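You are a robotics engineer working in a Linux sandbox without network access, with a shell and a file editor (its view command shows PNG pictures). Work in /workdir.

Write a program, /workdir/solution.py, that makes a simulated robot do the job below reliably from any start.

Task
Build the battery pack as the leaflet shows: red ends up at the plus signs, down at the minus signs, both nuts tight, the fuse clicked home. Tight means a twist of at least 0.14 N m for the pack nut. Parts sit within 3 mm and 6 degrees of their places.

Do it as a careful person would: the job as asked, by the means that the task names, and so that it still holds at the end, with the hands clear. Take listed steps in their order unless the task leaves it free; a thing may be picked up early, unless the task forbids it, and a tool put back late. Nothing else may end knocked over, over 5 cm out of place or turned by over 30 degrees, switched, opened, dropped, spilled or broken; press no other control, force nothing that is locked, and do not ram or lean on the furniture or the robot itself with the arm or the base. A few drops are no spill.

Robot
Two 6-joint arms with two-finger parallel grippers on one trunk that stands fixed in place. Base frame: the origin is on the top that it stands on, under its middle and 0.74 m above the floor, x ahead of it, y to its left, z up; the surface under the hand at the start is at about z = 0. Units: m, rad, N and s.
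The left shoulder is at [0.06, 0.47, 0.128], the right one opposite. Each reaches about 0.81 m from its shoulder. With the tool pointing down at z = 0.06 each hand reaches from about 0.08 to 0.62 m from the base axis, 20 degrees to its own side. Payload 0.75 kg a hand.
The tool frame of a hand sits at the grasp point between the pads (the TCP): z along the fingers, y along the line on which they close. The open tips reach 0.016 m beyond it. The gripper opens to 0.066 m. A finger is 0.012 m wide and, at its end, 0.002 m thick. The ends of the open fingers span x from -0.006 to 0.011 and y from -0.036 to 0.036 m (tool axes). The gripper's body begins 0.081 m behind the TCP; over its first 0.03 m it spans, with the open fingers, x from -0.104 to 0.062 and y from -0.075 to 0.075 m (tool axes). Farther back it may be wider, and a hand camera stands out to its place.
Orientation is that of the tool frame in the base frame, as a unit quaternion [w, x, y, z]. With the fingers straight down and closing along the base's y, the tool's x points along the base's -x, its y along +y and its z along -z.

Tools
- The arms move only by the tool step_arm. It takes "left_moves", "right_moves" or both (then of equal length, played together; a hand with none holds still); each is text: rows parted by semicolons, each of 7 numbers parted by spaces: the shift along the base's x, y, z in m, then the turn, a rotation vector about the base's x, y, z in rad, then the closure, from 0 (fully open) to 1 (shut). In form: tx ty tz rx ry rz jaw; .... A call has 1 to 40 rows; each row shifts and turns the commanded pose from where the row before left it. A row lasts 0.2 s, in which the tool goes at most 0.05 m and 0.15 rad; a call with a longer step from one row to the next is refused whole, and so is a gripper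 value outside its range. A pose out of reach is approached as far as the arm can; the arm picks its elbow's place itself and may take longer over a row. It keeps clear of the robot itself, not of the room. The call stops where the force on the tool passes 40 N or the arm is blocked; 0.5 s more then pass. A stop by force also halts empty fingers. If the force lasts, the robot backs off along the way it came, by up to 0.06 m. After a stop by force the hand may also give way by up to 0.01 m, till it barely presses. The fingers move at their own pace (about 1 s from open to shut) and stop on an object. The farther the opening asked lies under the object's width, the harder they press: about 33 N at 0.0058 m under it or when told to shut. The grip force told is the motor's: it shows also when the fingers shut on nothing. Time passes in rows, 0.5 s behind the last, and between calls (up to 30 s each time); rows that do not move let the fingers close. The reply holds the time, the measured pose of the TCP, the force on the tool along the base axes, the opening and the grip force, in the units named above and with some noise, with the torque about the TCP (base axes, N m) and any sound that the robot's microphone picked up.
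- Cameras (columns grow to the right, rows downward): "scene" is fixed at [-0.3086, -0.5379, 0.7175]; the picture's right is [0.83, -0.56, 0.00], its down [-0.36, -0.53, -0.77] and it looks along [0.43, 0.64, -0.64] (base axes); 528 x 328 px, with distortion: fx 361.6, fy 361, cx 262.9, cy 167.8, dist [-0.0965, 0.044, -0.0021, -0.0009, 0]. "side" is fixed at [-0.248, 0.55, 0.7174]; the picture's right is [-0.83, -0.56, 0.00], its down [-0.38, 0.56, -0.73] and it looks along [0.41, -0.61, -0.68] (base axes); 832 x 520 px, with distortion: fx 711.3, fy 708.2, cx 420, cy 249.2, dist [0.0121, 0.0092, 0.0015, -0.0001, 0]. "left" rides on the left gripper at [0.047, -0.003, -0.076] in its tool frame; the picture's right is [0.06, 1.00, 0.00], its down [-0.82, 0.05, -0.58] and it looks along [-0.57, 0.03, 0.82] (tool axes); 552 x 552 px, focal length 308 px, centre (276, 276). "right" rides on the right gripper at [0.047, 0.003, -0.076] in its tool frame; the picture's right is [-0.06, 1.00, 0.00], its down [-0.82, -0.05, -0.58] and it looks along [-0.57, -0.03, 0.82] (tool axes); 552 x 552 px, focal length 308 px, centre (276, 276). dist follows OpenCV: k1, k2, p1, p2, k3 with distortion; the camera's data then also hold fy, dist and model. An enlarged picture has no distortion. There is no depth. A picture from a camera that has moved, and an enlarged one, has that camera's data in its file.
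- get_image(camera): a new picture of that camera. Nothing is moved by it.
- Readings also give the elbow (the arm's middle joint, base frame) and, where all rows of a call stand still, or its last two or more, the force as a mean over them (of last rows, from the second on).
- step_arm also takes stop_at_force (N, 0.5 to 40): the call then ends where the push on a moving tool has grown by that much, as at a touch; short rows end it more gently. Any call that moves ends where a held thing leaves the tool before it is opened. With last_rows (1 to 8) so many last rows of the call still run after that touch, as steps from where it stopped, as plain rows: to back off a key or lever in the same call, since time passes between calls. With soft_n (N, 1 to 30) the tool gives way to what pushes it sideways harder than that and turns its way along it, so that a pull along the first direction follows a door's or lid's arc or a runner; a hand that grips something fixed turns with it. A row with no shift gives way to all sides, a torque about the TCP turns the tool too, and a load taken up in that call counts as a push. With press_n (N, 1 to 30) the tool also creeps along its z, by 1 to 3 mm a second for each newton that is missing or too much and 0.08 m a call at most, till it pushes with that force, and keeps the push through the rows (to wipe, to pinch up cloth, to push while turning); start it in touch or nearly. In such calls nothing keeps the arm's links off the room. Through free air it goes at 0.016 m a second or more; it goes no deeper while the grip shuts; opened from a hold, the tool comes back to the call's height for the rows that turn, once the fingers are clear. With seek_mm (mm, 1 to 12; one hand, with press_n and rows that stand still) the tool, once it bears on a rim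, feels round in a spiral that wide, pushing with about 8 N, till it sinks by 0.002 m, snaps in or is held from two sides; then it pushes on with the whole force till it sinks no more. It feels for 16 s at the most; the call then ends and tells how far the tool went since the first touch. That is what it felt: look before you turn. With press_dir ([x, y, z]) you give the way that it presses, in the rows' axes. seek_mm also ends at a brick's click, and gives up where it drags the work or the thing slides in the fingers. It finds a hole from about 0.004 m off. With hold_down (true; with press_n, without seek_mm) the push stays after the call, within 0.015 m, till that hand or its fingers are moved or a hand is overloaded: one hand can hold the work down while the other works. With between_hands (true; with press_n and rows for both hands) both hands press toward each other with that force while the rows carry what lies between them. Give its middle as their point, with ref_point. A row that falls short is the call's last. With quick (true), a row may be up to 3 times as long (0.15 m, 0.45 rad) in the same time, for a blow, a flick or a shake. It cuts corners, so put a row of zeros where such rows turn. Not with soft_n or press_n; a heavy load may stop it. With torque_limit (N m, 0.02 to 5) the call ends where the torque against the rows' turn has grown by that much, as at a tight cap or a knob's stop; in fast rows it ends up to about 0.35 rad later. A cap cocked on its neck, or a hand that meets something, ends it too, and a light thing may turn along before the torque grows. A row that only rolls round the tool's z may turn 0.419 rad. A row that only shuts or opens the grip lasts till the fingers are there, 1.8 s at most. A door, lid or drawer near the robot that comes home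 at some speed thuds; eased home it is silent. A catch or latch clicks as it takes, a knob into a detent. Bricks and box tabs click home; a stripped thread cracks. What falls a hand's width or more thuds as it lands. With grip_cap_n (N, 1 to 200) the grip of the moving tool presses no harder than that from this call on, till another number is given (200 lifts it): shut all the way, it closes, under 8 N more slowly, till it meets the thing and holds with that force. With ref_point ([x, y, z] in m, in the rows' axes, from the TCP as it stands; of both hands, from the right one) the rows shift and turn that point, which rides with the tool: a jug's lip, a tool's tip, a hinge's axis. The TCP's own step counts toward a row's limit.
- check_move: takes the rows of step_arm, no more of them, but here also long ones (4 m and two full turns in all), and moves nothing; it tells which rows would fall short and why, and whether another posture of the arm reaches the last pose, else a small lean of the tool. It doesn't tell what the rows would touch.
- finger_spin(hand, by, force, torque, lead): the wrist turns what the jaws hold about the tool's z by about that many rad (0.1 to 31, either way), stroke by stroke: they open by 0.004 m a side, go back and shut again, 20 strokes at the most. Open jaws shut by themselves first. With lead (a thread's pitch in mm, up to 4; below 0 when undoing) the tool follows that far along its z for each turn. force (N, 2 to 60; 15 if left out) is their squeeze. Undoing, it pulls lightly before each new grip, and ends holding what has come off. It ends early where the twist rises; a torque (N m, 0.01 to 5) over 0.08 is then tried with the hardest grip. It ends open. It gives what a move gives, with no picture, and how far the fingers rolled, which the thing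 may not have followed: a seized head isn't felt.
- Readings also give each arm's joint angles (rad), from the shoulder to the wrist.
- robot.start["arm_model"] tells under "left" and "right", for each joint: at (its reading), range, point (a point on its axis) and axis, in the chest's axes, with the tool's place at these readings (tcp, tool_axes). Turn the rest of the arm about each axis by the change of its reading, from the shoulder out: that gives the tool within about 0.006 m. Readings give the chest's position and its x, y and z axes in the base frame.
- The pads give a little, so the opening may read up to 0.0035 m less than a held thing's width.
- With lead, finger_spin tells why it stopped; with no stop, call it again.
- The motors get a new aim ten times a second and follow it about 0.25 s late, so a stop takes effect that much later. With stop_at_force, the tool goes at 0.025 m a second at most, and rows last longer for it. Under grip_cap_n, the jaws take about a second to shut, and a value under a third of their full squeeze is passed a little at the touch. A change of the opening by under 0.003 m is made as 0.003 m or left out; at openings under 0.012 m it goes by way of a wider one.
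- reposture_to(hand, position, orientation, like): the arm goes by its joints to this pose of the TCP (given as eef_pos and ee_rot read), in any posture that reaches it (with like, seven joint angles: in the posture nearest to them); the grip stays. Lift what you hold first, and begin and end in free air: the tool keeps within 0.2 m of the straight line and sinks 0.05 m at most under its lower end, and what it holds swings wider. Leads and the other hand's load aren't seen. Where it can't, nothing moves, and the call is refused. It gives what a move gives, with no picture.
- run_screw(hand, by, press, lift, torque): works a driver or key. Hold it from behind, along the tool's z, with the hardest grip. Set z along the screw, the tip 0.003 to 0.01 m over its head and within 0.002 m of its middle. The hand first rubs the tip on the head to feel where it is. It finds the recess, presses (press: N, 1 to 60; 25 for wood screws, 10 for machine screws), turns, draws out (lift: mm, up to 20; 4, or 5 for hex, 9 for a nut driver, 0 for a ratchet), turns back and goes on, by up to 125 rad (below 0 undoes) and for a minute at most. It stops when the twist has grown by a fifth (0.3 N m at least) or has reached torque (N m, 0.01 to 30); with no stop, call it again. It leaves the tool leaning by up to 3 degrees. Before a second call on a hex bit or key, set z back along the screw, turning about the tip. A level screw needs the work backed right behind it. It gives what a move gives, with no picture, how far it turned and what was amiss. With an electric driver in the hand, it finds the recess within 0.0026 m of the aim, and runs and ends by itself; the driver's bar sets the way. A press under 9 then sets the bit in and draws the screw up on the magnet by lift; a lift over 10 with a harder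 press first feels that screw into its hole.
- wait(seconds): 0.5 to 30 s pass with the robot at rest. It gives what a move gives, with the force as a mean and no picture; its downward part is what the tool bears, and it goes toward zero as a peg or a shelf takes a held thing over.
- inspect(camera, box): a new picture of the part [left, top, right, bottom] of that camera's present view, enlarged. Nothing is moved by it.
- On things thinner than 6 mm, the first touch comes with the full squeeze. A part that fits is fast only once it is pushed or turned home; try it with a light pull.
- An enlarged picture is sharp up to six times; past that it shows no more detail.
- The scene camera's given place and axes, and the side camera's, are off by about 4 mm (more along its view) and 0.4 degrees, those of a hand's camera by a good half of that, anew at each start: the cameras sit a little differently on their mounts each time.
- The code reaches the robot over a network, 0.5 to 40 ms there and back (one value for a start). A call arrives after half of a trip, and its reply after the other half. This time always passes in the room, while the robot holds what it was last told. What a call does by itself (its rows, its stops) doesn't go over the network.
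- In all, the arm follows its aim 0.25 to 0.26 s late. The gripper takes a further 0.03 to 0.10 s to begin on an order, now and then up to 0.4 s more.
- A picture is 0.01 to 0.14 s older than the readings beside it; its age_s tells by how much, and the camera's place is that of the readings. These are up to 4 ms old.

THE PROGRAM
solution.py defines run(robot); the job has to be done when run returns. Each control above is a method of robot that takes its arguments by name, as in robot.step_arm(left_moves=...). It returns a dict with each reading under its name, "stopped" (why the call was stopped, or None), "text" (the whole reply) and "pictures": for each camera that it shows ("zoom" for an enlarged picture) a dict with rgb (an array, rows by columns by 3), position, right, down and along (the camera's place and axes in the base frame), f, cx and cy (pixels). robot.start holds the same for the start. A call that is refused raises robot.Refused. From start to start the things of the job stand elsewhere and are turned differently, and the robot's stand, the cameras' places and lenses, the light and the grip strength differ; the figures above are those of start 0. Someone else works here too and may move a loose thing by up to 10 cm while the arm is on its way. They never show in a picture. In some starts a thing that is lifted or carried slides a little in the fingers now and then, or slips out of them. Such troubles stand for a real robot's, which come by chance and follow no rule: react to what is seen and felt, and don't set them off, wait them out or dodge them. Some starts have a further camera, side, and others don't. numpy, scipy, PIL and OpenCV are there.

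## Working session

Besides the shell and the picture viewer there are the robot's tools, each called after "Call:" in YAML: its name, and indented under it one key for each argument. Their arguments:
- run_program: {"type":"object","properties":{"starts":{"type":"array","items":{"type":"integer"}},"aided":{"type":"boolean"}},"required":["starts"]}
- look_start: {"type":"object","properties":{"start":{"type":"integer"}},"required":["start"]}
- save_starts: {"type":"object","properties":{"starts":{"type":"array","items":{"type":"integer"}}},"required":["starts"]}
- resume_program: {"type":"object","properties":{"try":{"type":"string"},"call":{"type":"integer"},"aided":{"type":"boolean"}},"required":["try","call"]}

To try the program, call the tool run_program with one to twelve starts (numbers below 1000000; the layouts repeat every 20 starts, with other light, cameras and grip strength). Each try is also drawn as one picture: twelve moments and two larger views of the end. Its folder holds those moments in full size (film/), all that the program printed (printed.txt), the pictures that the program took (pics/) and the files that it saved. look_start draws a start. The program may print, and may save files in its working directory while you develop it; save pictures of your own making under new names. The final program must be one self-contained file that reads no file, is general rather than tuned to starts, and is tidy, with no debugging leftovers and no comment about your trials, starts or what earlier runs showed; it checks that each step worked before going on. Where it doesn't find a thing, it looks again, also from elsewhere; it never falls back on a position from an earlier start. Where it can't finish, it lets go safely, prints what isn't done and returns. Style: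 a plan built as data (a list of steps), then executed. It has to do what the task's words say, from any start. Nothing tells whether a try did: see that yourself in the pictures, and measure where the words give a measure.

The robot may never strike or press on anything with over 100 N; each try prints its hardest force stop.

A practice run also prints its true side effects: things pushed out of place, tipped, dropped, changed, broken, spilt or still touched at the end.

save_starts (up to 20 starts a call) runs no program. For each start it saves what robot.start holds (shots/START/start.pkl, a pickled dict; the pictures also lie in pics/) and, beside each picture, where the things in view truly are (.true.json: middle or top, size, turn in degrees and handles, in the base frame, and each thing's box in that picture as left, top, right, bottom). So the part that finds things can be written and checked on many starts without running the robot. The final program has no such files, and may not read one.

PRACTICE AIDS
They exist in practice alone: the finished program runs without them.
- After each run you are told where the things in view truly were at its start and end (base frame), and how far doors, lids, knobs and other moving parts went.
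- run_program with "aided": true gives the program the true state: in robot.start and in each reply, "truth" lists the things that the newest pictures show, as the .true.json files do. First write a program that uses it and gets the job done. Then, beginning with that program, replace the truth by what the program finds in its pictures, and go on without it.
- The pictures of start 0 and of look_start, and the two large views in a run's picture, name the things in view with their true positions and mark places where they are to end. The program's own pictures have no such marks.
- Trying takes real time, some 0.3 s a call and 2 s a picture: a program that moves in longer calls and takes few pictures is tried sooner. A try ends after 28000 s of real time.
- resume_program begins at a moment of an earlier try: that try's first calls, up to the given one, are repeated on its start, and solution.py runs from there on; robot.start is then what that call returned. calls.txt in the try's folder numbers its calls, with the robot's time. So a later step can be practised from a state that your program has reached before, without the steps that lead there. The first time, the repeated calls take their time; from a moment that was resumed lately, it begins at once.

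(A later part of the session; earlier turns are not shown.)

```bash
cd /workdir/dev; cat src/j_job.py; cat build.py; cat hook.py
```

```text
# ---------------------------------------------------------------- the job

CELL_SEATS = [Seat(CELL, (x, y, 42), np.eye(3) if is_plus(x, y) else OVER, 18.5, (0, 3, 6), 0.6, leeway=8) for x, y in SOCKETS]
PLATE_SEAT = Seat(PLATE, (0, 0, 78.3), depth=17.7, posts=POSTS)
BOARD_SEAT = Seat(BOARD, (0, 0, 82), depth=14, posts=POSTS)
NUT_SEATS = [Seat(NUT, (x, y, 95), depth=12, drops=(5.5,), posts=[(x, y)]) for x, y in POSTS]
FUSE_SEAT = Seat(FUSE, (0, -9, 104), depth=6.5, drops=(5.5,))

SPINNING = [Grasp((0, 0, 0), -EZ, spin @ EY, 9, 20, 4, 0) for spin in around(24)]
TWISTING = [Grasp((0, 0, 0), -EZ, spin @ EY, 10, 20, 4, 2.5) for spin in around(24)]
STEADYING = [Grasp((0, 0, -4), spin @ about_y(lean * DEG) @ -EZ, way * spin @ EY, 4.5, 20, 6)
             for spin in around(12) for lean in (40, 55) for way in (1, -1)]
LIGHT_HOLD = 0.0173
STROKE = 4.7
TWIST_NEEDED, TWIST_AMPLE, TWIST_AIMED, WRIST_FRICTION = 0.14, 0.175, 0.2, 0.035


class Job(Handler):
    """The steps of the leaflet."""

    def prepare(self):
        self.survey(CELL, PLATE, BOARD, FUSE)

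    def awkwardness(self, T):
        """How far the holder's posts would be beyond where both arms work well."""
        posts = apply(T, [(x * MM, y * MM, 0) for x, y in POSTS])
        spans = [norm((post - arm.chain.shoulder)[:2]) for post in posts for arm in self.arms]
        return max(0.0, max(spans) - 0.53)

    def place_holder(self, tolerance=0.0):
        """Set the holder where both hands reach all of it."""
        holder = self.holder
        if self.awkwardness(holder.pose) <= tolerance:
            return
        spots = [flat(x, y, 0, yaw_of(holder.pose) + turn * DEG) for x in np.arange(0.13, 0.32, 0.01)
                 for y in np.arange(-0.05, 0.05, 0.01) for turn in range(-90, 91, 15)]
        spots.sort(key=lambda T: 10 * self.awkwardness(T) + norm(gap_between(holder.pose, T) * (1, 1, 1, 0, 0, 0.06)))
        picks = self.picks([holder])
        for T in spots:
            if self.scene.distance(apply(raised(T, 0.005), HOLDER.skin) , [holder]).min() < 0.004:
                continue
            for _, _, arm, grasp in picks:
                if arm.chain.solve(T @ grasp.pose) is not None and self.room(arm, T @ grasp.pose, grasp.opening, [holder]) > 0:
                    trace("holder to", T[:2, 3] / MM, yaw_of(T) / DEG, "from", holder.pose[:2, 3] / MM, yaw_of(holder.pose) / DEG)  #dev
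                    self.pick(holder, arm, grasp)
                    return self.set_down(arm, T)
        raise Trouble("there is no room for the holder")

    def reaches(self, arm, T, grasps, roll=0.0):
        """The grasps of a thing at T that an arm reaches, with its wrist best at this roll: (cost, grasp), the best first."""
        ways = []
        for grasp in grasps:
            qs = [arm.chain.solve(backed(T @ grasp.pose, back)) for back in (0, STAND_OFF)]
            if all(q is not None for q in qs):
                ways.append((arm.chain.strain(qs[1]) + 0.2 * (abs(qs[1][3]) + abs(arm.chain.sign * qs[1][5] + roll)) + self.whim(), grasp))
        return sorted(ways, key=lambda way: way[0])

    def run_down(self, seat):
        """Spin a nut down its post, with a light hold that slips where the nut meets the board."""
        nut = self.fitted(seat)
        ways = [(cost, arm, grasp) for arm in self.arms for cost, grasp in self.reaches(arm, nut.pose, SPINNING, -STROKE / 2)]
        if not ways:
            raise Trouble("the nut is out of reach")
        _, arm, grasp = min(ways, key=lambda way: way[0] + 10 * norm((way[1].tool - nut.pose)[:3, 3]))
        self.rest(self.other(arm))
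        self.travel(arm, backed(nut.pose @ grasp.pose, STAND_OFF), grasp.opening)
        home, nut.pose = nut.pose[2, 3], raised(nut.pose, seat.drops[0] / 2)
        self.move_in(arm, nut, grasp)
        for stroke in range(16):
            stopped = self.roll(arm, LIGHT_HOLD, STROKE / 2 - arm.rolled, torque_limit=0.07)
            self.roll(arm, grasp.opening, -STROKE / 2 - arm.rolled)
            self.sight(arm, nut, reach=0.005)
            trace("  stroke", stroke, stopped, (nut.pose[2, 3] - home) / MM)  #dev
            if stopped and nut.pose[2, 3] < home + 0.0025:
                self.straight(arm, raised(arm.tool, STAND_OFF))
                return self.look_at_pack(arm)
            upright = swing(arm.tool[:3, 2], -EZ) @ arm.tool[:3, :3]
            goal = pose(apply(nut.pose, grasp.pose[:3, 3]), upright)
            self.settle(arm, goal, (0, 0, TIP), within((1, 1, 1.2), (1.5, 1.5, 5)), 2)
        raise Trouble("the nut does not run down")

    def twosome(self, nut, held):
        """Which hand turns a nut and how, and how the other one steadies the pack by the nut that is held."""
        ways = [(cost + extra, arm, grasp, hold) for arm in self.arms
                for cost, grasp in self.reaches(arm, nut, TWISTING, -0.3)[:16:2]
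                for extra, hold in self.reaches(self.other(arm), held, STEADYING)]
        for least in (0.025, TRAVEL_ROOM):
            for _, arm, grasp, hold in sorted(ways, key=lambda way: way[0]):
                helper, turned = held @ hold.pose, [nut @ grasp.pose @ flat(0, 0, -back, turn) for back, turn in ((0, 0), (0, 0.7), (STAND_OFF, 0))]
                if all(Hand.at(hold.opening).shape.distance(apply(inv(helper) @ T, Hand.at(grasp.opening).skin)).min() > least for T in turned) \
                        and all(self.room(arm, backed(helper, back), hold.opening) > 0 for back in (0, STAND_OFF)):
                    return arm, grasp, hold
        raise Trouble("the hands do not both reach the pack")

    def twist(self, arm, grasp):
        """One short, hard stroke on a nut; tells the highest twist (N m) that it took, as a mean of three readings."""
        self.set_jaw(arm, 0)
        if not self.holds(arm, grasp):
            raise Trouble("the fingers missed the nut")
        start, felt = arm.tool, []
        for _ in range(7):
            self.roll(arm, 0, 0.09, 0.05)
            felt.append(-arm.tool[:3, 2] @ self.reply[arm.side + "_torque"] - WRIST_FRICTION)
            strayed = norm((arm.tool - start)[:2, 3])
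            trace("   twist", arm.rolled / DEG, "lag", -arm.chain.sign * (arm.aimed - arm.read)[5] / DEG, "T", felt[-1], "strayed", strayed / MM, arm.width, self.reply[arm.side + "_grasp_force"])  #dev
            if len(felt) > 2 and (np.mean(felt[-3:]) > TWIST_AIMED or strayed > 0.003):
                break
        self.roll(arm, grasp.opening, gap_between(arm.tool, start)[3:] @ start[:3, 2])
        return np.convolve(felt, np.ones(3) / 3, "valid").max()

    def tighten(self, seat, other_seat):
        """Turn a nut till it is tight, while the other hand keeps the pack from turning along."""
        nut, held = self.fitted(seat), self.fitted(other_seat)
        arm, grasp, hold = self.twosome(nut.pose, held.pose)
        helper = self.other(arm)
        self.travel(helper, backed(held.pose @ hold.pose, STAND_OFF), hold.opening)
        self.move_in(helper, held, hold)
        self.set_jaw(helper, LIGHT_HOLD)
        self.travel(arm, backed(nut.pose @ grasp.pose, STAND_OFF), grasp.opening, make_way=False)
        self.move_in(arm, nut, grasp)
        twists = []
        while len(twists) < 12 and max(twists, default=0) < TWIST_AIMED and sum(t > TWIST_AMPLE for t in twists) < 3:
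            twists.append(self.twist(arm, grasp))
            self.sight(arm, nut, reach=0.005)
            trace("  twists", np.array(twists), truly(self, "nut", "holder"))  #dev
            self.settle(arm, nut.pose @ grasp.pose, (0, 0, TIP), within((0.8, 0.8, 1), (1.5, 1.5, 5)), 3)
        self.straight(arm, raised(arm.tool, STAND_OFF))
        self.set_jaw(helper, hold.opening)
        self.straight(helper, backed(helper.tool, STAND_OFF))
        self.rest(helper)
        self.look_at_pack(arm)
        if max(twists) < TWIST_NEEDED:
            raise Trouble("the nut does not get tight")

    def push_in(self, seat):
        """Bring the fuse and press it into its socket till it clicks."""
        if self.mishaps and self.is_in(seat):
            return
        arm = self.fetch(seat)
        for _ in range(4):
            goal, _ = self.line_up(arm, seat)
            self.enter(arm, goal, seat)
            trace(truly(self, "fuse", "holder"))  #dev
            if self.press(arm, range(15, 51, 4)) or arm.tool[2, 3] < goal[2, 3] + 0.002:
                self.view(arm); trace(truly(self, "fuse", "holder"))  #dev
                return self.leave(arm, seat)
            self.straight(arm, self.clear_over(arm, arm.tool))
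        raise Trouble("the fuse does not click home")

    def finish(self):
        for arm in self.arms:
            self.rest(arm)

    def withdraw(self):
        """Let go of whatever is not being carried, and take both hands out of the way."""
        for arm in self.arms:
            if arm.load is self.other(arm).load:
                arm.load = None
            if not arm.load:
                self.set_jaw(arm, min(OPENING, arm.width + 0.012))
        for arm in self.arms:
            ways = [backed(arm.tool, STAND_OFF), raised(arm.tool, STAND_OFF), shifted(arm.tool, STAND_OFF * (EX + EZ))]
            for goal in ways if arm.tool[2, 3] < 0.22 else ():
                with contextlib.suppress(Blocked):
                    self.straight(arm, goal)
                    break
        self.finish()

    def recover(self):
        """Get ready to try a step again: see where everything is now, and give up a grip that has failed twice."""
        self.withdraw()
        if self.scene.floor > 0:
            return
        self.survey()
        for arm in self.arms:
            if arm.load and (self.mishaps % 2 == 0 or arm.load.kind is not self.wanted):
                self.put_aside(arm)
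        if not any(arm.load for arm in self.arms):
            self.place_holder(0.02)

    def carry_out(self, words, step, *details):
        """Try a step till it works; tells whether it did."""
        self.wanted = details[0].kind if details else None
        for self.mishaps in range(TRIES):
            try:
                if self.mishaps:
                    self.recover()
                step(self, *details)
                return True
            except Trouble as trouble:
                print(f"Trouble while trying to {words}: {trouble}.")
                trace("TROUBLE", trouble)  #dev
                pickle.dump(_LOG, open("log.pkl", "wb"))  #dev
        return False

    def give_up(self):
        """Put down what is held and take the hands away, as far as that goes."""
        for step in (self.withdraw, *(lambda arm=arm: arm.load and self.put_aside(arm) for arm in self.arms), self.finish):
            try:
                step()
            except Trouble as trouble:
                print(f"Trouble while giving up: {trouble}.")


TRIES = 7
PLAN = [("calibrate the arms", Job.calibrate), ("find the parts", Job.prepare), ("set the holder", Job.place_holder),
        *[("put in a cell", Job.slide_in, seat) for seat in CELL_SEATS],
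        ("put on the contact plate", Job.slide_in, PLATE_SEAT), ("put on the board", Job.slide_in, BOARD_SEAT),
        *[step for seat in NUT_SEATS for step in (("put on a nut", Job.slide_in, seat), ("run a nut down", Job.run_down, seat))],
        ("tighten the second nut", Job.tighten, *NUT_SEATS[::-1]), ("tighten the first nut", Job.tighten, *NUT_SEATS),
        ("push in the fuse", Job.push_in, FUSE_SEAT), ("take the hands away", Job.finish)]


def run(robot):
    job, first = resumed(robot)  #dev
    for number, step in list(enumerate(PLAN))[first:LAST]:
        checkpoint(job, number, step[0])  #dev
        if not job.carry_out(*step):
            job.give_up()
            print("Not done: " + "; ".join(words for words, *_ in PLAN[number:]) + ".")
            return
    checkpoint(job, number + 1, "end")  #dev
    print("The pack is built.")
import glob,sys,re,os,pickle,base64
# build.py [extra.py ...] [final] [last=N] [from=RUN:STEP]
here=os.path.dirname(os.path.abspath(__file__))
final='final' in sys.argv; opt=dict(a.split('=') for a in sys.argv[1:] if '=' in a)
parts=[open(f).read().strip('\n') for f in sorted(glob.glob(here+'/src/*.py'))]+[open(here+'/'+f).read() for f in sys.argv[1:] if f.endswith('.py')]
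s='\n\n\n'.join(parts)+'\n'
if final: s=''.join(l for l in s.splitlines(True) if not l.rstrip().endswith('#dev'))
else:
    R=None
    if 'from' in opt:
        run,step=opt['from'].split(':'); d=sorted(glob.glob(here+'/../runs/'+run+'*'))[0]; n,data=pickle.load(open(d+'/log.pkl','rb'))['states'][int(step)]; R=(n,base64.b64encode(data).decode()); print('resume',os.path.basename(d),'call',n)
    s+=open(here+'/hook.py').read()+f"LAST={opt.get('last')}\nRESUME={R!r}\n"
compile(s,'solution.py','exec'); open(here+'/../solution.py','w').write(s); print(len(s.splitlines()),'lines')


# ---- dev harness
import pickle, time
np.set_printoptions(precision=2, suppress=True, linewidth=200)
_LOG = dict(calls=[], views=[], t=0, n=0)
def trace(*a):
    with open('trace.txt', 'a') as f: print(f"[{_LOG['n']:3d} {_LOG['t']:5.0f}]", *[round(float(x), 3) if isinstance(x, (float, np.floating)) else x for x in a], file=f)
def keep(label, view, items, **more):
    ok = cv2.imencode('.png', view.rgb.astype(np.uint8)[:, :, ::-1])[1].tobytes()
    _LOG['views'].append(dict(label=label, n=_LOG['n'], rgb=ok, f=view.f, cx=view.centre[0] + .5, cy=view.centre[1] + .5, camera=view.camera,
        items=[(T, [a for a in find_edges(view, s, T, 2)]) for s, T in items], cover=[T for _, T in view.cover], width=getattr(view, 'width', .066), **more))
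class _Proxy:
    def __init__(s, r): s._r = r; s.start = r.start; s.Refused = r.Refused; s.truth = r.start.get('truth')
    def __getattr__(s, name):
        def f(**k):
            r = getattr(s._r, name)(**k); _LOG['n'] += 1; _LOG['t'] = r.get('time', _LOG['t'])
            if r.get('truth'): s.truth = r['truth']
            _LOG['calls'].append(dict(name=name, args=k, reply={a: b for a, b in r.items() if a != 'pictures'}))
            extra = [l for l in r['text'].split('\n') if not l.startswith(('time', 'left_', 'right_', 'left joints', 'right joints', 'chest'))]
            if name not in ('get_image', 'inspect') and (extra or r['stopped']): trace('   >>', name, r['stopped'], extra)
            return r
        return f
_run = run
def run(robot):
    t0 = time.time()
    try: _run(_Proxy(robot))
    finally:
        pickle.dump(_LOG, open('log.pkl', 'wb')); trace('real', time.time() - t0, 'cpu', time.process_time())
def truth(robot, name):
    return [t for t in robot.truth if t['name'] == name]

import io, base64
class _P(pickle.Pickler):
    def persistent_id(s, o):
        if isinstance(o, _Proxy): return 'robot'
        if isinstance(o, Kind) and o in _KINDS: return ('kind', _KINDS.index(o))
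        if isinstance(o, Grasp):
            for i, k in enumerate(_KINDS):
                if o in k.grasps: return ('grasp', i, k.grasps.index(o))
        if isinstance(o, type) and o.__name__ in globals() and globals()[o.__name__] is o and o.__module__ == Kind.__module__: return ('class', o.__name__)
    def reducer_override(s, o):
        if type(o).__module__ == Kind.__module__ and not isinstance(o, type) and hasattr(o, '__dict__') and not callable(o): return (object.__new__, (type(o),), o.__dict__)
        return NotImplemented
_KINDS = [*WHITE_THINGS, HOLDER, *LOOSE]
def checkpoint(job, number, words):
    trace('==== step', number, words)
    reply, job.reply = job.reply, None; f = io.BytesIO(); _P(f).dump((job, number)); job.reply = reply
    _LOG.setdefault('states', {})[number] = (_LOG['n'], f.getvalue())
    pickle.dump(_LOG, open('log.pkl', 'wb'))
def load_state(data, robot):
    class U(pickle.Unpickler):
        def persistent_load(s, p): return robot if p == 'robot' else globals()[p[1]] if p[0] == 'class' else _KINDS[p[1]] if p[0] == 'kind' else _KINDS[p[1]].grasps[p[2]]
    return U(io.BytesIO(data)).load()
def resumed(robot):
    if RESUME is None: return Job(robot), 0
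    _LOG['n'] = RESUME[0]; job, number = load_state(base64.b64decode(RESUME[1]), robot); job.reply = robot.start
    return job, number

def say(job, arm, *w):
    r = job.reply; trace('  ', *w, 'F', r[arm.side + '_force'], 'w', arm.width, 'tip', apply(inv(job.holder.pose) @ arm.tool, (0, 0, TIP)) / MM, 'lean', arm.tool[:2, 2] / DEG, 'lag', (arm.aimed - arm.read) / DEG)
def truly(job, *names): return [(t['name'][-6:], [round(1000 * c) for c in t['centre']], t['yaw'], t['tilt']) for t in job.robot.truth or () if any(n in t['name'] for n in names)]
def log_lag(arm, before, ways):
    _LOG.setdefault('lags', []).append(dict(n=_LOG['n'], side=arm.side, before=before, ways=ways, read=arm.read.copy(), joints=arm.joints, aimed=arm.aimed.copy(), aim=arm.aim.copy(), bias=arm.bias.copy(), lead=arm.lead(arm.joints, ways)))
```

```bash
cd /workdir/dev; cat src/a_geom.py src/b_shape.py src/c_fit.py
```

```text
import contextlib
import copy
import itertools

import cv2
import numpy as np
from scipy.spatial import ConvexHull
from scipy.spatial.transform import Rotation

MM = 1e-3
DEG = np.pi / 180
EX, EY, EZ = np.eye(3)


# ---------------------------------------------------------------- geometry

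def rot(vector):
    return cv2.Rodrigues(np.array(vector, float))[0]


def rotvec(matrix):
    return Rotation.from_matrix(matrix).as_rotvec()


def pose(position=(0, 0, 0), matrix=np.eye(3)):
    T = np.eye(4)
    T[:3, :3], T[:3, 3] = matrix, position
    return T


def flat(x, y, z=0.0, yaw=0.0):
    return pose((x, y, z), rot(yaw * EZ))


def inv(T):
    return pose(-T[:3, :3].T @ T[:3, 3], T[:3, :3].T)


def apply(T, points):
    return np.asarray(points, float) @ T[:3, :3].T + T[:3, 3]


def nudge(six):
    return pose(six[:3], rot(six[3:]))


def six_of(T):
    return np.r_[T[:3, 3], rotvec(T[:3, :3])]


def gap_between(A, B):
    """The shift and the turn, along the base's axes, that take pose A to pose B."""
    return np.r_[B[:3, 3] - A[:3, 3], rotvec(B[:3, :3] @ A[:3, :3].T)]


def within(shifts, turns):
    """A tolerance, given in mm and degrees."""
    return np.r_[np.array(shifts) * MM, np.array(turns) * DEG]


def twists(T, points, axes):
    """How a frame shifts and turns, along its own axes, when it is turned about each of these lines."""
    return np.vstack([T[:3, :3].T @ np.cross(axes, T[:3, 3] - points).T, T[:3, :3].T @ np.transpose(axes)])


def carried(T):
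    """How a frame at T shifts and turns, along its own axes, with a nudge of the frame that carries it."""
    return np.hstack([np.vstack([T[:3, :3].T, np.zeros((3, 3))]), twists(T, np.zeros(3), np.eye(3))])


def shifted(T, shift):
    return pose(T[:3, 3] + shift, T[:3, :3])


def unit(v):
    return np.asarray(v, float) / max(np.linalg.norm(v), 1e-12)


def norm(v):
    return float(np.linalg.norm(v))


def wrap(angle):
    return (angle + np.pi) % (2 * np.pi) - np.pi


def yaw_of(T):
    return float(np.arctan2(T[1, 0], T[0, 0]))


def angle_between(a, b):
    return float(np.arccos(np.clip(unit(a) @ unit(b), -1, 1)))


def swing(a, b):
    """The least rotation that takes direction a to direction b."""
    axis = np.cross(a, b)
    if norm(axis) < 1e-9:
        axis = np.cross(a, EX if abs(unit(a)[0]) < 0.9 else EY)
    return rot(unit(axis) * angle_between(a, b))


def between(A, B, share):
    turn = rotvec(B[:3, :3] @ A[:3, :3].T)
    return pose(A[:3, 3] + share * (B[:3, 3] - A[:3, 3]), rot(share * turn) @ A[:3, :3])


def fingers_down(yaw):
    """Tool axes with the fingers down and the hand's camera looking along yaw."""
    return rot(yaw * EZ) @ np.diag([-1.0, 1.0, -1.0])


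# ---------------------------------------------------------------- shapes: their edges, what they hide, their room

# A paint is a mix of red, green and blue that is higher on a surface than around it.
RED = (1.0, -0.6, -0.45)
GREEN = (-0.7, 1.0, -0.6)
BLUE = (-0.6, -0.5, 1.0)
ORANGE = (1.0, -0.1, -0.9)
YELLOW = (0.5, 0.3, -0.9)
RED_RIM = (1.0, -0.3, -0.3)
BLUE_RIM = (-0.4, 0.0, 1.0)
DARK = (-0.2, -0.5, -0.2)
WHITE = (0.5, -0.2, 0.3)
NOT_BLUE = (0.6, 0.4, -0.9)
NOT_GREEN = (0.7, -1.0, 0.15)
ANY = (0.0, 0.0, 0.0)
NO_EDGE = np.zeros((0, 12))


def minus(paint):
    return tuple(-c for c in paint)


def straight_edge(a, b, inward, paint, gap):
    """Rows of point, tangent, inward direction and paint."""
    a, b = np.array(a, float), np.array(b, float)
    count = max(1, int(round(norm(b - a) / gap)))
    points = a + np.outer((np.arange(count) + 0.5) / count, b - a)
    return np.hstack([points, np.tile(np.r_[unit(b - a), inward, paint], (count, 1))])


def round_edge(x, y, z, radius, paint, gap):
    count = max(12, int(round(2 * np.pi * radius / gap)))
    turn = (np.arange(count) + 0.5) * 2 * np.pi / count
    out = np.c_[np.cos(turn), np.sin(turn), np.zeros(count)]
    return np.hstack([out * radius + (x, y, z), np.cross(EZ, out), -out, np.tile(paint, (count, 1))])


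class Mark:
    """Edges without a body: they show wherever nothing hides them, and only to an eye that they are facing."""

    solid = False

    def __init__(self, rows, facing=None):
        self.rows, self.facing = rows, facing

    def edges(self, eye):
        return self.rows if self.facing is None or unit(eye - self.rows[0, :3]) @ self.facing > 0.2 else NO_EDGE


class Solid:
    """The convex hull of some corners (mm). Without foot, the edges that it stands on, in its shadow, are left out."""

    solid = True

    def __init__(self, corners, paint=None, gap=3.0, foot=True):
        hull = ConvexHull(np.array(corners) * MM)
        self.corners, self.triangles = hull.points, hull.points[hull.simplices]
        self.faces = np.unique(hull.equations.round(9), axis=0)
        rims = [np.zeros((0, 18))]
        for i, j in ((i, j) for i, near in enumerate(hull.neighbors) for j in near if paint and i < j):
            one, other = hull.equations[[i, j], :3]
            if norm(one - other) > 1e-6 and (foot or one[2] + other[2] > -1e-6):
                ends = hull.points[np.intersect1d(hull.simplices[i], hull.simplices[j])]
                rows = straight_edge(*ends, -one - other, paint, gap * MM)
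                rims.append(np.hstack([rows, np.tile(np.r_[one, other], (len(rows), 1))]))
        self.rims = np.vstack(rims)

    def edges(self, eye):
        one, other = (np.sum((eye - self.rims[:, :3]) * self.rims[:, k:k + 3], axis=1) > 0 for k in (12, 15))
        return self.rims[one != other, :12]

    def hides(self, points, eye):
        height = points @ self.faces[:, :3].T + self.faces[:, 3] + 1e-4
        rate = (eye - points) @ self.faces[:, :3].T
        cross = -height / np.where(np.abs(rate) < 1e-12, 1e-12, rate)
        return np.where(rate < 0, cross, 0).max(1) < np.where(rate >= 0, cross, 1).min(1)

    def distance(self, points):
        return (points @ self.faces[:, :3].T + self.faces[:, 3]).max(1)

    def skin(self, gap):
        points = []
        for triangle in self.triangles:
            count = int(np.linalg.norm(triangle - np.roll(triangle, 1, axis=0), axis=1).max() / gap) + 1
            shares = [(i, j, count - i - j) for i in range(count + 1) for j in range(count + 1 - i)]
            points.append(np.array(shares) @ triangle / count)
        points = np.vstack([self.corners, *points])
        return points[np.unique((points / gap).round(), axis=0, return_index=True)[1]]


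class Rod:
    """A cylinder along the part's z (mm); ends names the ends whose outline shows."""

    solid = True

    def __init__(self, x, y, zs, radius, paint=None, ends=(0, 1), gap=2.0):
        self.at, self.zs, self.radius = np.array([x, y]) * MM, np.array(zs) * MM, radius * MM
        self.paint, self.ends, self.gap = paint, ends, gap * MM
        self.corners = np.array(list(itertools.product((x - radius, x + radius), (y - radius, y + radius), zs))) * MM

    def edges(self, eye):
        if self.paint is None:
            return NO_EDGE
        rows, to_eye = [NO_EDGE], eye[:2] - self.at
        if norm(to_eye) > 1.3 * self.radius:
            for side in (-1, 1):
                turn = np.arctan2(to_eye[1], to_eye[0]) + side * np.arccos(self.radius / norm(to_eye))
                out = np.array([np.cos(turn), np.sin(turn)])
                ends = [np.r_[self.at + self.radius * out, z] for z in self.zs]
                rows.append(straight_edge(*ends, np.r_[-out, 0], self.paint, self.gap))
        for end in self.ends:
            ring = round_edge(*self.at, self.zs[end], self.radius, self.paint, self.gap)
            wall_shows = np.sum((ring[:, :3] - eye) * ring[:, 6:9], axis=1) > 0
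            face_shows = (eye[2] - self.zs[end]) * (2 * end - 1) > 0
            ring[:, 8] = 1 - 2 * end
            rows.append(ring[wall_shows != face_shows])
        return np.vstack(rows)

    def hides(self, points, eye):
        way, off = eye - points, points[:, :2] - self.at
        way[np.abs(way) < 1e-9] = 1e-9
        a, b = np.sum(way[:, :2] ** 2, axis=1), np.sum(way[:, :2] * off, axis=1)
        root = b * b - a * (np.sum(off ** 2, axis=1) - (self.radius - 1e-4) ** 2)
        half = np.sqrt(np.maximum(root, 0))
        z0, z1 = (self.zs[0] + 1e-4 - points[:, 2]) / way[:, 2], (self.zs[1] - 1e-4 - points[:, 2]) / way[:, 2]
        enter = np.maximum.reduce([(-b - half) / a, np.minimum(z0, z1), np.zeros(len(a))])
        leave = np.minimum.reduce([(-b + half) / a, np.maximum(z0, z1), np.ones(len(a))])
        return (root > 0) & (enter < leave)

    def distance(self, points):
        out = np.linalg.norm(points[:, :2] - self.at, axis=1) - self.radius
        return np.maximum.reduce([out, self.zs[0] - points[:, 2], points[:, 2] - self.zs[1]])

    def skin(self, gap):
        levels = np.linspace(*self.zs, int(np.ptp(self.zs) / gap) + 2)
        return np.vstack([round_edge(*self.at, z, self.radius, ANY, gap)[:, :3] for z in levels])


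def box(xs, ys, zs, *look, **more):
    return Solid(list(itertools.product(xs, ys, zs)), *look, **more)


def bevelled(xs, ys, zs, bevel, *look, **more):
    spans = np.array([xs, ys, zs], float)
    return Solid([corner for axis in np.eye(3)
                  for corner in itertools.product(*(spans + np.outer(1 - axis, (bevel, -bevel))))], *look, **more)


def disc(x, y, z, radius, paint, gap=2.0):
    return Mark(round_edge(x * MM, y * MM, z * MM, radius * MM, paint, gap * MM))


def band(z, radius, paint):
    """A border round a cylinder, with the paint above it."""
    rows = round_edge(0, 0, z * MM, radius * MM, paint, 1.5 * MM)
    rows[:, 6:9] = EZ
    return Mark(rows)


def polygon(corners, paint, gap, facing=None):
    corners = np.array(corners) * MM
    return Mark(np.vstack([straight_edge(a, b, unit(corners.mean(0) - (a + b) / 2), paint, gap * MM)
                           for a, b in zip(corners, np.roll(corners, -1, axis=0))]), facing)


def patch(xs, ys, z, paint, gap=2.0):
    return polygon([(xs[0], ys[0], z), (xs[1], ys[0], z), (xs[1], ys[1], z), (xs[0], ys[1], z)], paint, gap)


class Shape:
    """Pieces in one frame."""

    def __init__(self, *pieces):
        self.pieces, self.solids = pieces, [piece for piece in pieces if piece.solid]
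        self.corners = np.vstack([piece.corners for piece in self.solids] or [np.zeros(3)])
        self.middle = (self.corners.min(0) + self.corners.max(0)) / 2
        self.radius = np.linalg.norm(self.corners - self.middle, axis=1).max()

    def edges(self, eye):
        rows = np.vstack([piece.edges(eye) for piece in self.pieces])
        return rows[~self.hides(rows[:, :3], eye)]

    def hides(self, points, eye):
        hidden, way = np.zeros(len(points), bool), points - eye
        off = np.linalg.norm(np.cross(way, self.middle - eye), axis=1)
        near = np.flatnonzero(off <= self.radius * np.linalg.norm(way, axis=1))
        for piece in self.solids if len(near) else ():
            hidden[near] |= piece.hides(points[near], eye)
        return hidden

    def distance(self, points):
        """How far each point is from the shape, at the least."""
        distance = np.linalg.norm(points - self.middle, axis=1) - self.radius
        near = np.flatnonzero(distance < 0.03)
        if len(near):
            distance[near] = np.min([piece.distance(points[near]) for piece in self.solids], axis=0)
        return distance

    def skin(self, gap):
        return np.vstack([piece.skin(gap) for piece in self.solids])


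class Placed:
    """A shape as a piece of another one; unless it is shown, it only hides things and takes room."""

    solid = True

    def __init__(self, shape, T, shown):
        self.shape, self.pose, self.back, self.shown = shape, T, inv(T), shown
        self.corners = apply(T, shape.corners)

    def edges(self, eye):
        if not self.shown:
            return NO_EDGE
        rows, turn = self.shape.edges(apply(self.back, eye)), self.back[:3, :3]
        return np.hstack([apply(self.pose, rows[:, :3]), rows[:, 3:6] @ turn, rows[:, 6:9] @ turn, rows[:, 9:]])

    def hides(self, points, eye):
        return self.shape.hides(apply(self.back, points), apply(self.back, eye))

    def distance(self, points):
        return self.shape.distance(apply(self.back, points))
# ---------------------------------------------------------------- fitting shapes to pictures

class View:
    """A picture with its camera's pose; cover lists (shape, pose) of things that may be in the way."""

    def __init__(self, picture, camera, cover=()):
        self.rgb = picture["rgb"].astype(np.float32)
        self.f, self.centre = picture["f"], np.array([picture["cx"], picture["cy"]]) - 0.5
        self.camera, self.cover = camera, list(cover)
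        self.size = np.array(self.rgb.shape[1::-1])
        self.blurs = {}

    def behind(self, cover):
        """The same picture with more things in the way."""
        view = copy.copy(self)
        view.cover = self.cover + list(cover)
        return view

    def blurred(self, width):
        if width not in self.blurs:
            self.blurs[width] = cv2.GaussianBlur(self.rgb, (0, 0), width)
        return self.blurs[width]

    def project(self, points):
        local = apply(inv(self.camera), points)
        return self.centre + self.f * local[..., :2] / np.maximum(local[..., 2:], 1e-3)

    def scale(self, point):
        """Pixels to the metre at a point."""
        return self.f / max(apply(inv(self.camera), point)[2], 0.03)

    def on_level(self, pixels, z):
        pixels = (np.asarray(pixels, float) - self.centre) / self.f
        ray = np.concatenate([pixels, np.ones(pixels.shape[:-1] + (1,))], axis=-1) @ self.camera[:3, :3].T
        return self.camera[:3, 3] + ray * (z - self.camera[2, 3]) / np.minimum(ray[..., 2:], -1e-3)

    def shows(self, points):
        """Which of the points are in the picture and not behind its cover."""
        pixels = self.project(points)
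        shown = np.all((pixels > 3) & (pixels < self.size - 4), axis=1)
        for shape, T in self.cover:
            back = inv(T)
            shown &= ~shape.hides(apply(back, points), apply(back, self.camera[:3, 3]))
        return shown

    def sample(self, pixels, blur=0.6):
        pixels = np.asarray(pixels, np.float32)
        return cv2.remap(self.blurred(blur), pixels[..., 0], pixels[..., 1], cv2.INTER_LINEAR,
                         borderMode=cv2.BORDER_REPLICATE)

    def outline(self, shape, T):
        """The shape's visible edge points: in its own frame, in the picture, outward normals, paints."""
        rows = shape.edges(apply(inv(T), self.camera[:3, 3]))
        rows = rows[self.shows(apply(T, rows[:, :3]))]
        pixels, ahead, inside = (self.project(apply(T, rows[:, :3] + 1e-4 * step))
                                 for step in (0, rows[:, 3:6], rows[:, 6:9]))
        normals = (ahead - pixels)[:, ::-1] * (1, -1)
        normals /= np.maximum(np.linalg.norm(normals, axis=1, keepdims=True), 1e-9)
        normals *= np.where(np.sum(normals * (inside - pixels), axis=1) > 0, -1, 1)[:, None]
        return rows[:, :3], pixels, normals, rows[:, 9:]

    def exposure(self, shape, T):
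        """The share of the shape's edges that this picture would show."""
        rows = shape.edges(apply(inv(T), self.camera[:3, 3]))
        return float(np.mean(self.shows(apply(T, rows[:, :3])))) if len(rows) else 0.0


def contrast(step, paints):
    """How well colour steps (inside less outside; points by tries by rgb) agree with the paints."""
    plain = 0.4 * np.sqrt(np.einsum("ntc,ntc->nt", step, step))
    return np.where(np.any(paints, axis=1)[:, None], (step @ paints[:, :, None].astype(np.float32))[..., 0], plain)


def find_edges(view, shape, T, reach):
    """For each visible edge point, how far out along its normal the edge is seen (pixels), or nan."""
    points, pixels, normals, paints = view.outline(shape, T)
    if not len(points):
        return points, pixels, normals, np.zeros(0)
    offsets = np.arange(-reach - 1, reach + 1.01, 0.5)
    profile = view.sample(pixels[:, None] + offsets[None, :, None] * normals[:, None])
    score, offsets = contrast(profile[:, :-4] - profile[:, 4:], paints), offsets[2:-2]
    peaks = (score[:, 1:-1] >= score[:, :-2]) & (score[:, 1:-1] > score[:, 2:]) & (score[:, 1:-1] > 9)
    liking = peaks * np.sqrt(np.abs(score[:, 1:-1])) * np.exp(-0.5 * (offsets[1:-1] / reach) ** 2)
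    best, rows = liking.argmax(1) + 1, np.arange(len(points))
    before, top, after = (score[rows, best + k] for k in (-1, 0, 1))
    found = offsets[best] + 0.25 * (before - after) / np.minimum(before - 2 * top + after, -1e-6)
    return points, pixels, normals, np.where(peaks.any(1), found, np.nan)


def snap(view, shape, guesses, reach, across=EZ):
    """Slide each guessed pose by up to reach, square to across, to where its edges match; the best come first."""
    flats = swing(EZ, across)[:, :2].T
    span = reach * view.scale(guesses[0][:3, 3])
    steps = int(np.clip(span / 1.5, 2, 14))
    slides = np.array([pair for pair in itertools.product(range(-steps, steps + 1), repeat=2)
                       if np.hypot(*pair) <= steps]) @ flats * reach / steps
    stride = round(max(1.5, span / steps) * 2) / 2
    ranked = []
    for T in guesses:
        points, _, normals, paints = view.outline(shape, T)
        if len(points) < 12:
            continue
        some = slice(None, None, max(1, len(points) // 120))
        pixels, out = view.project(apply(T, points[some])[:, None] + slides), stride * normals[some, None]
        step = view.sample(pixels - out, 0.6 * stride) - view.sample(pixels + out, 0.6 * stride)
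        score = np.clip(contrast(step, paints[some]), -10, 35).mean(0) * len(points) / (len(points) + 15)
        score *= 1 - 0.15 * np.sum(slides ** 2, axis=1) / reach ** 2
        ranked.append((score.max(), shifted(T, slides[score.argmax()])))
    return [T for _, T in sorted(ranked, key=lambda pair: -pair[0])]


class Fit:
    """A fitted pose, the share and number of edge points that agree, and what they tell (information)."""

    def __init__(self, T, share=0.0, count=0, information=np.zeros((6, 6))):
        self.pose, self.share, self.count, self.information = T, share, count, information

    @property
    def merit(self):
        return self.share * self.count / (self.count + 8)


def best_of(fits):
    return max(fits, key=lambda found: found.merit, default=Fit(np.eye(4)))


def fit(view, shape, T, spread, prior=None, reaches=(6, 4, 3, 2, 2), axes=np.eye(3)):
    """Fit the shape's pose; spread is how far it may be from prior, along (mm) and about (degrees) the axes."""
    prior = T if prior is None else prior
    to_axes = np.kron(np.eye(2), axes.T @ prior[:3, :3]) / (np.array(spread) * np.repeat([MM, DEG], 3))[:, None]
    stiffness = to_axes.T @ to_axes
    for reach in reaches:
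        points, pixels, normals, gaps = find_edges(view, shape, T, reach)
        total, seen = len(gaps), np.isfinite(gaps)
        if seen.sum() < 8:
            return Fit(T)
        points, pixels, normals, gaps = points[seen], pixels[seen], normals[seen], gaps[seen]
        moved = points + 1e-6 * np.concatenate([np.eye(3)[:, None] + 0 * points, np.cross(np.eye(3)[:, None], points)])
        slopes = 1e6 * np.sum((view.project(apply(T, moved)) - pixels) * normals, axis=2).T
        away, step = six_of(inv(prior) @ T), np.zeros(6)
        for scale in np.geomspace(reach, max(0.7, reach / 4), 5):
            weights = 1 / (1 + ((gaps - slopes @ step) / scale) ** 2) ** 2
            information = slopes.T @ (weights[:, None] * slopes)
            step = np.linalg.solve(information + stiffness, slopes.T @ (weights * gaps) - stiffness @ away)
        T = T @ nudge(step)
    agree = int(np.sum(np.abs(gaps - slopes @ step) < max(1.0, 0.25 * MM * view.scale(T[:3, 3]))))
    return Fit(T, agree / total, agree, information)


def polish(view, shape, found, spread, prior, tilts):
    """Try the fit again from poses tilted by each of these angles, since a steep view tells little of the tilt."""
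    for tilt in tilts:
        middle = pose(apply(found.pose, shape.middle * (1, 1, 0.6)))
        turns = [pose(matrix=rot(tilt * DEG * np.array([np.cos(way), np.sin(way), 0]))) for way in np.arange(6) * 60 * DEG]
        found = best_of([found] + [fit(view, shape, middle @ turn @ inv(middle) @ found.pose, spread, prior, (5, 3, 2, 2))
                                   for turn in turns])
    return found
```

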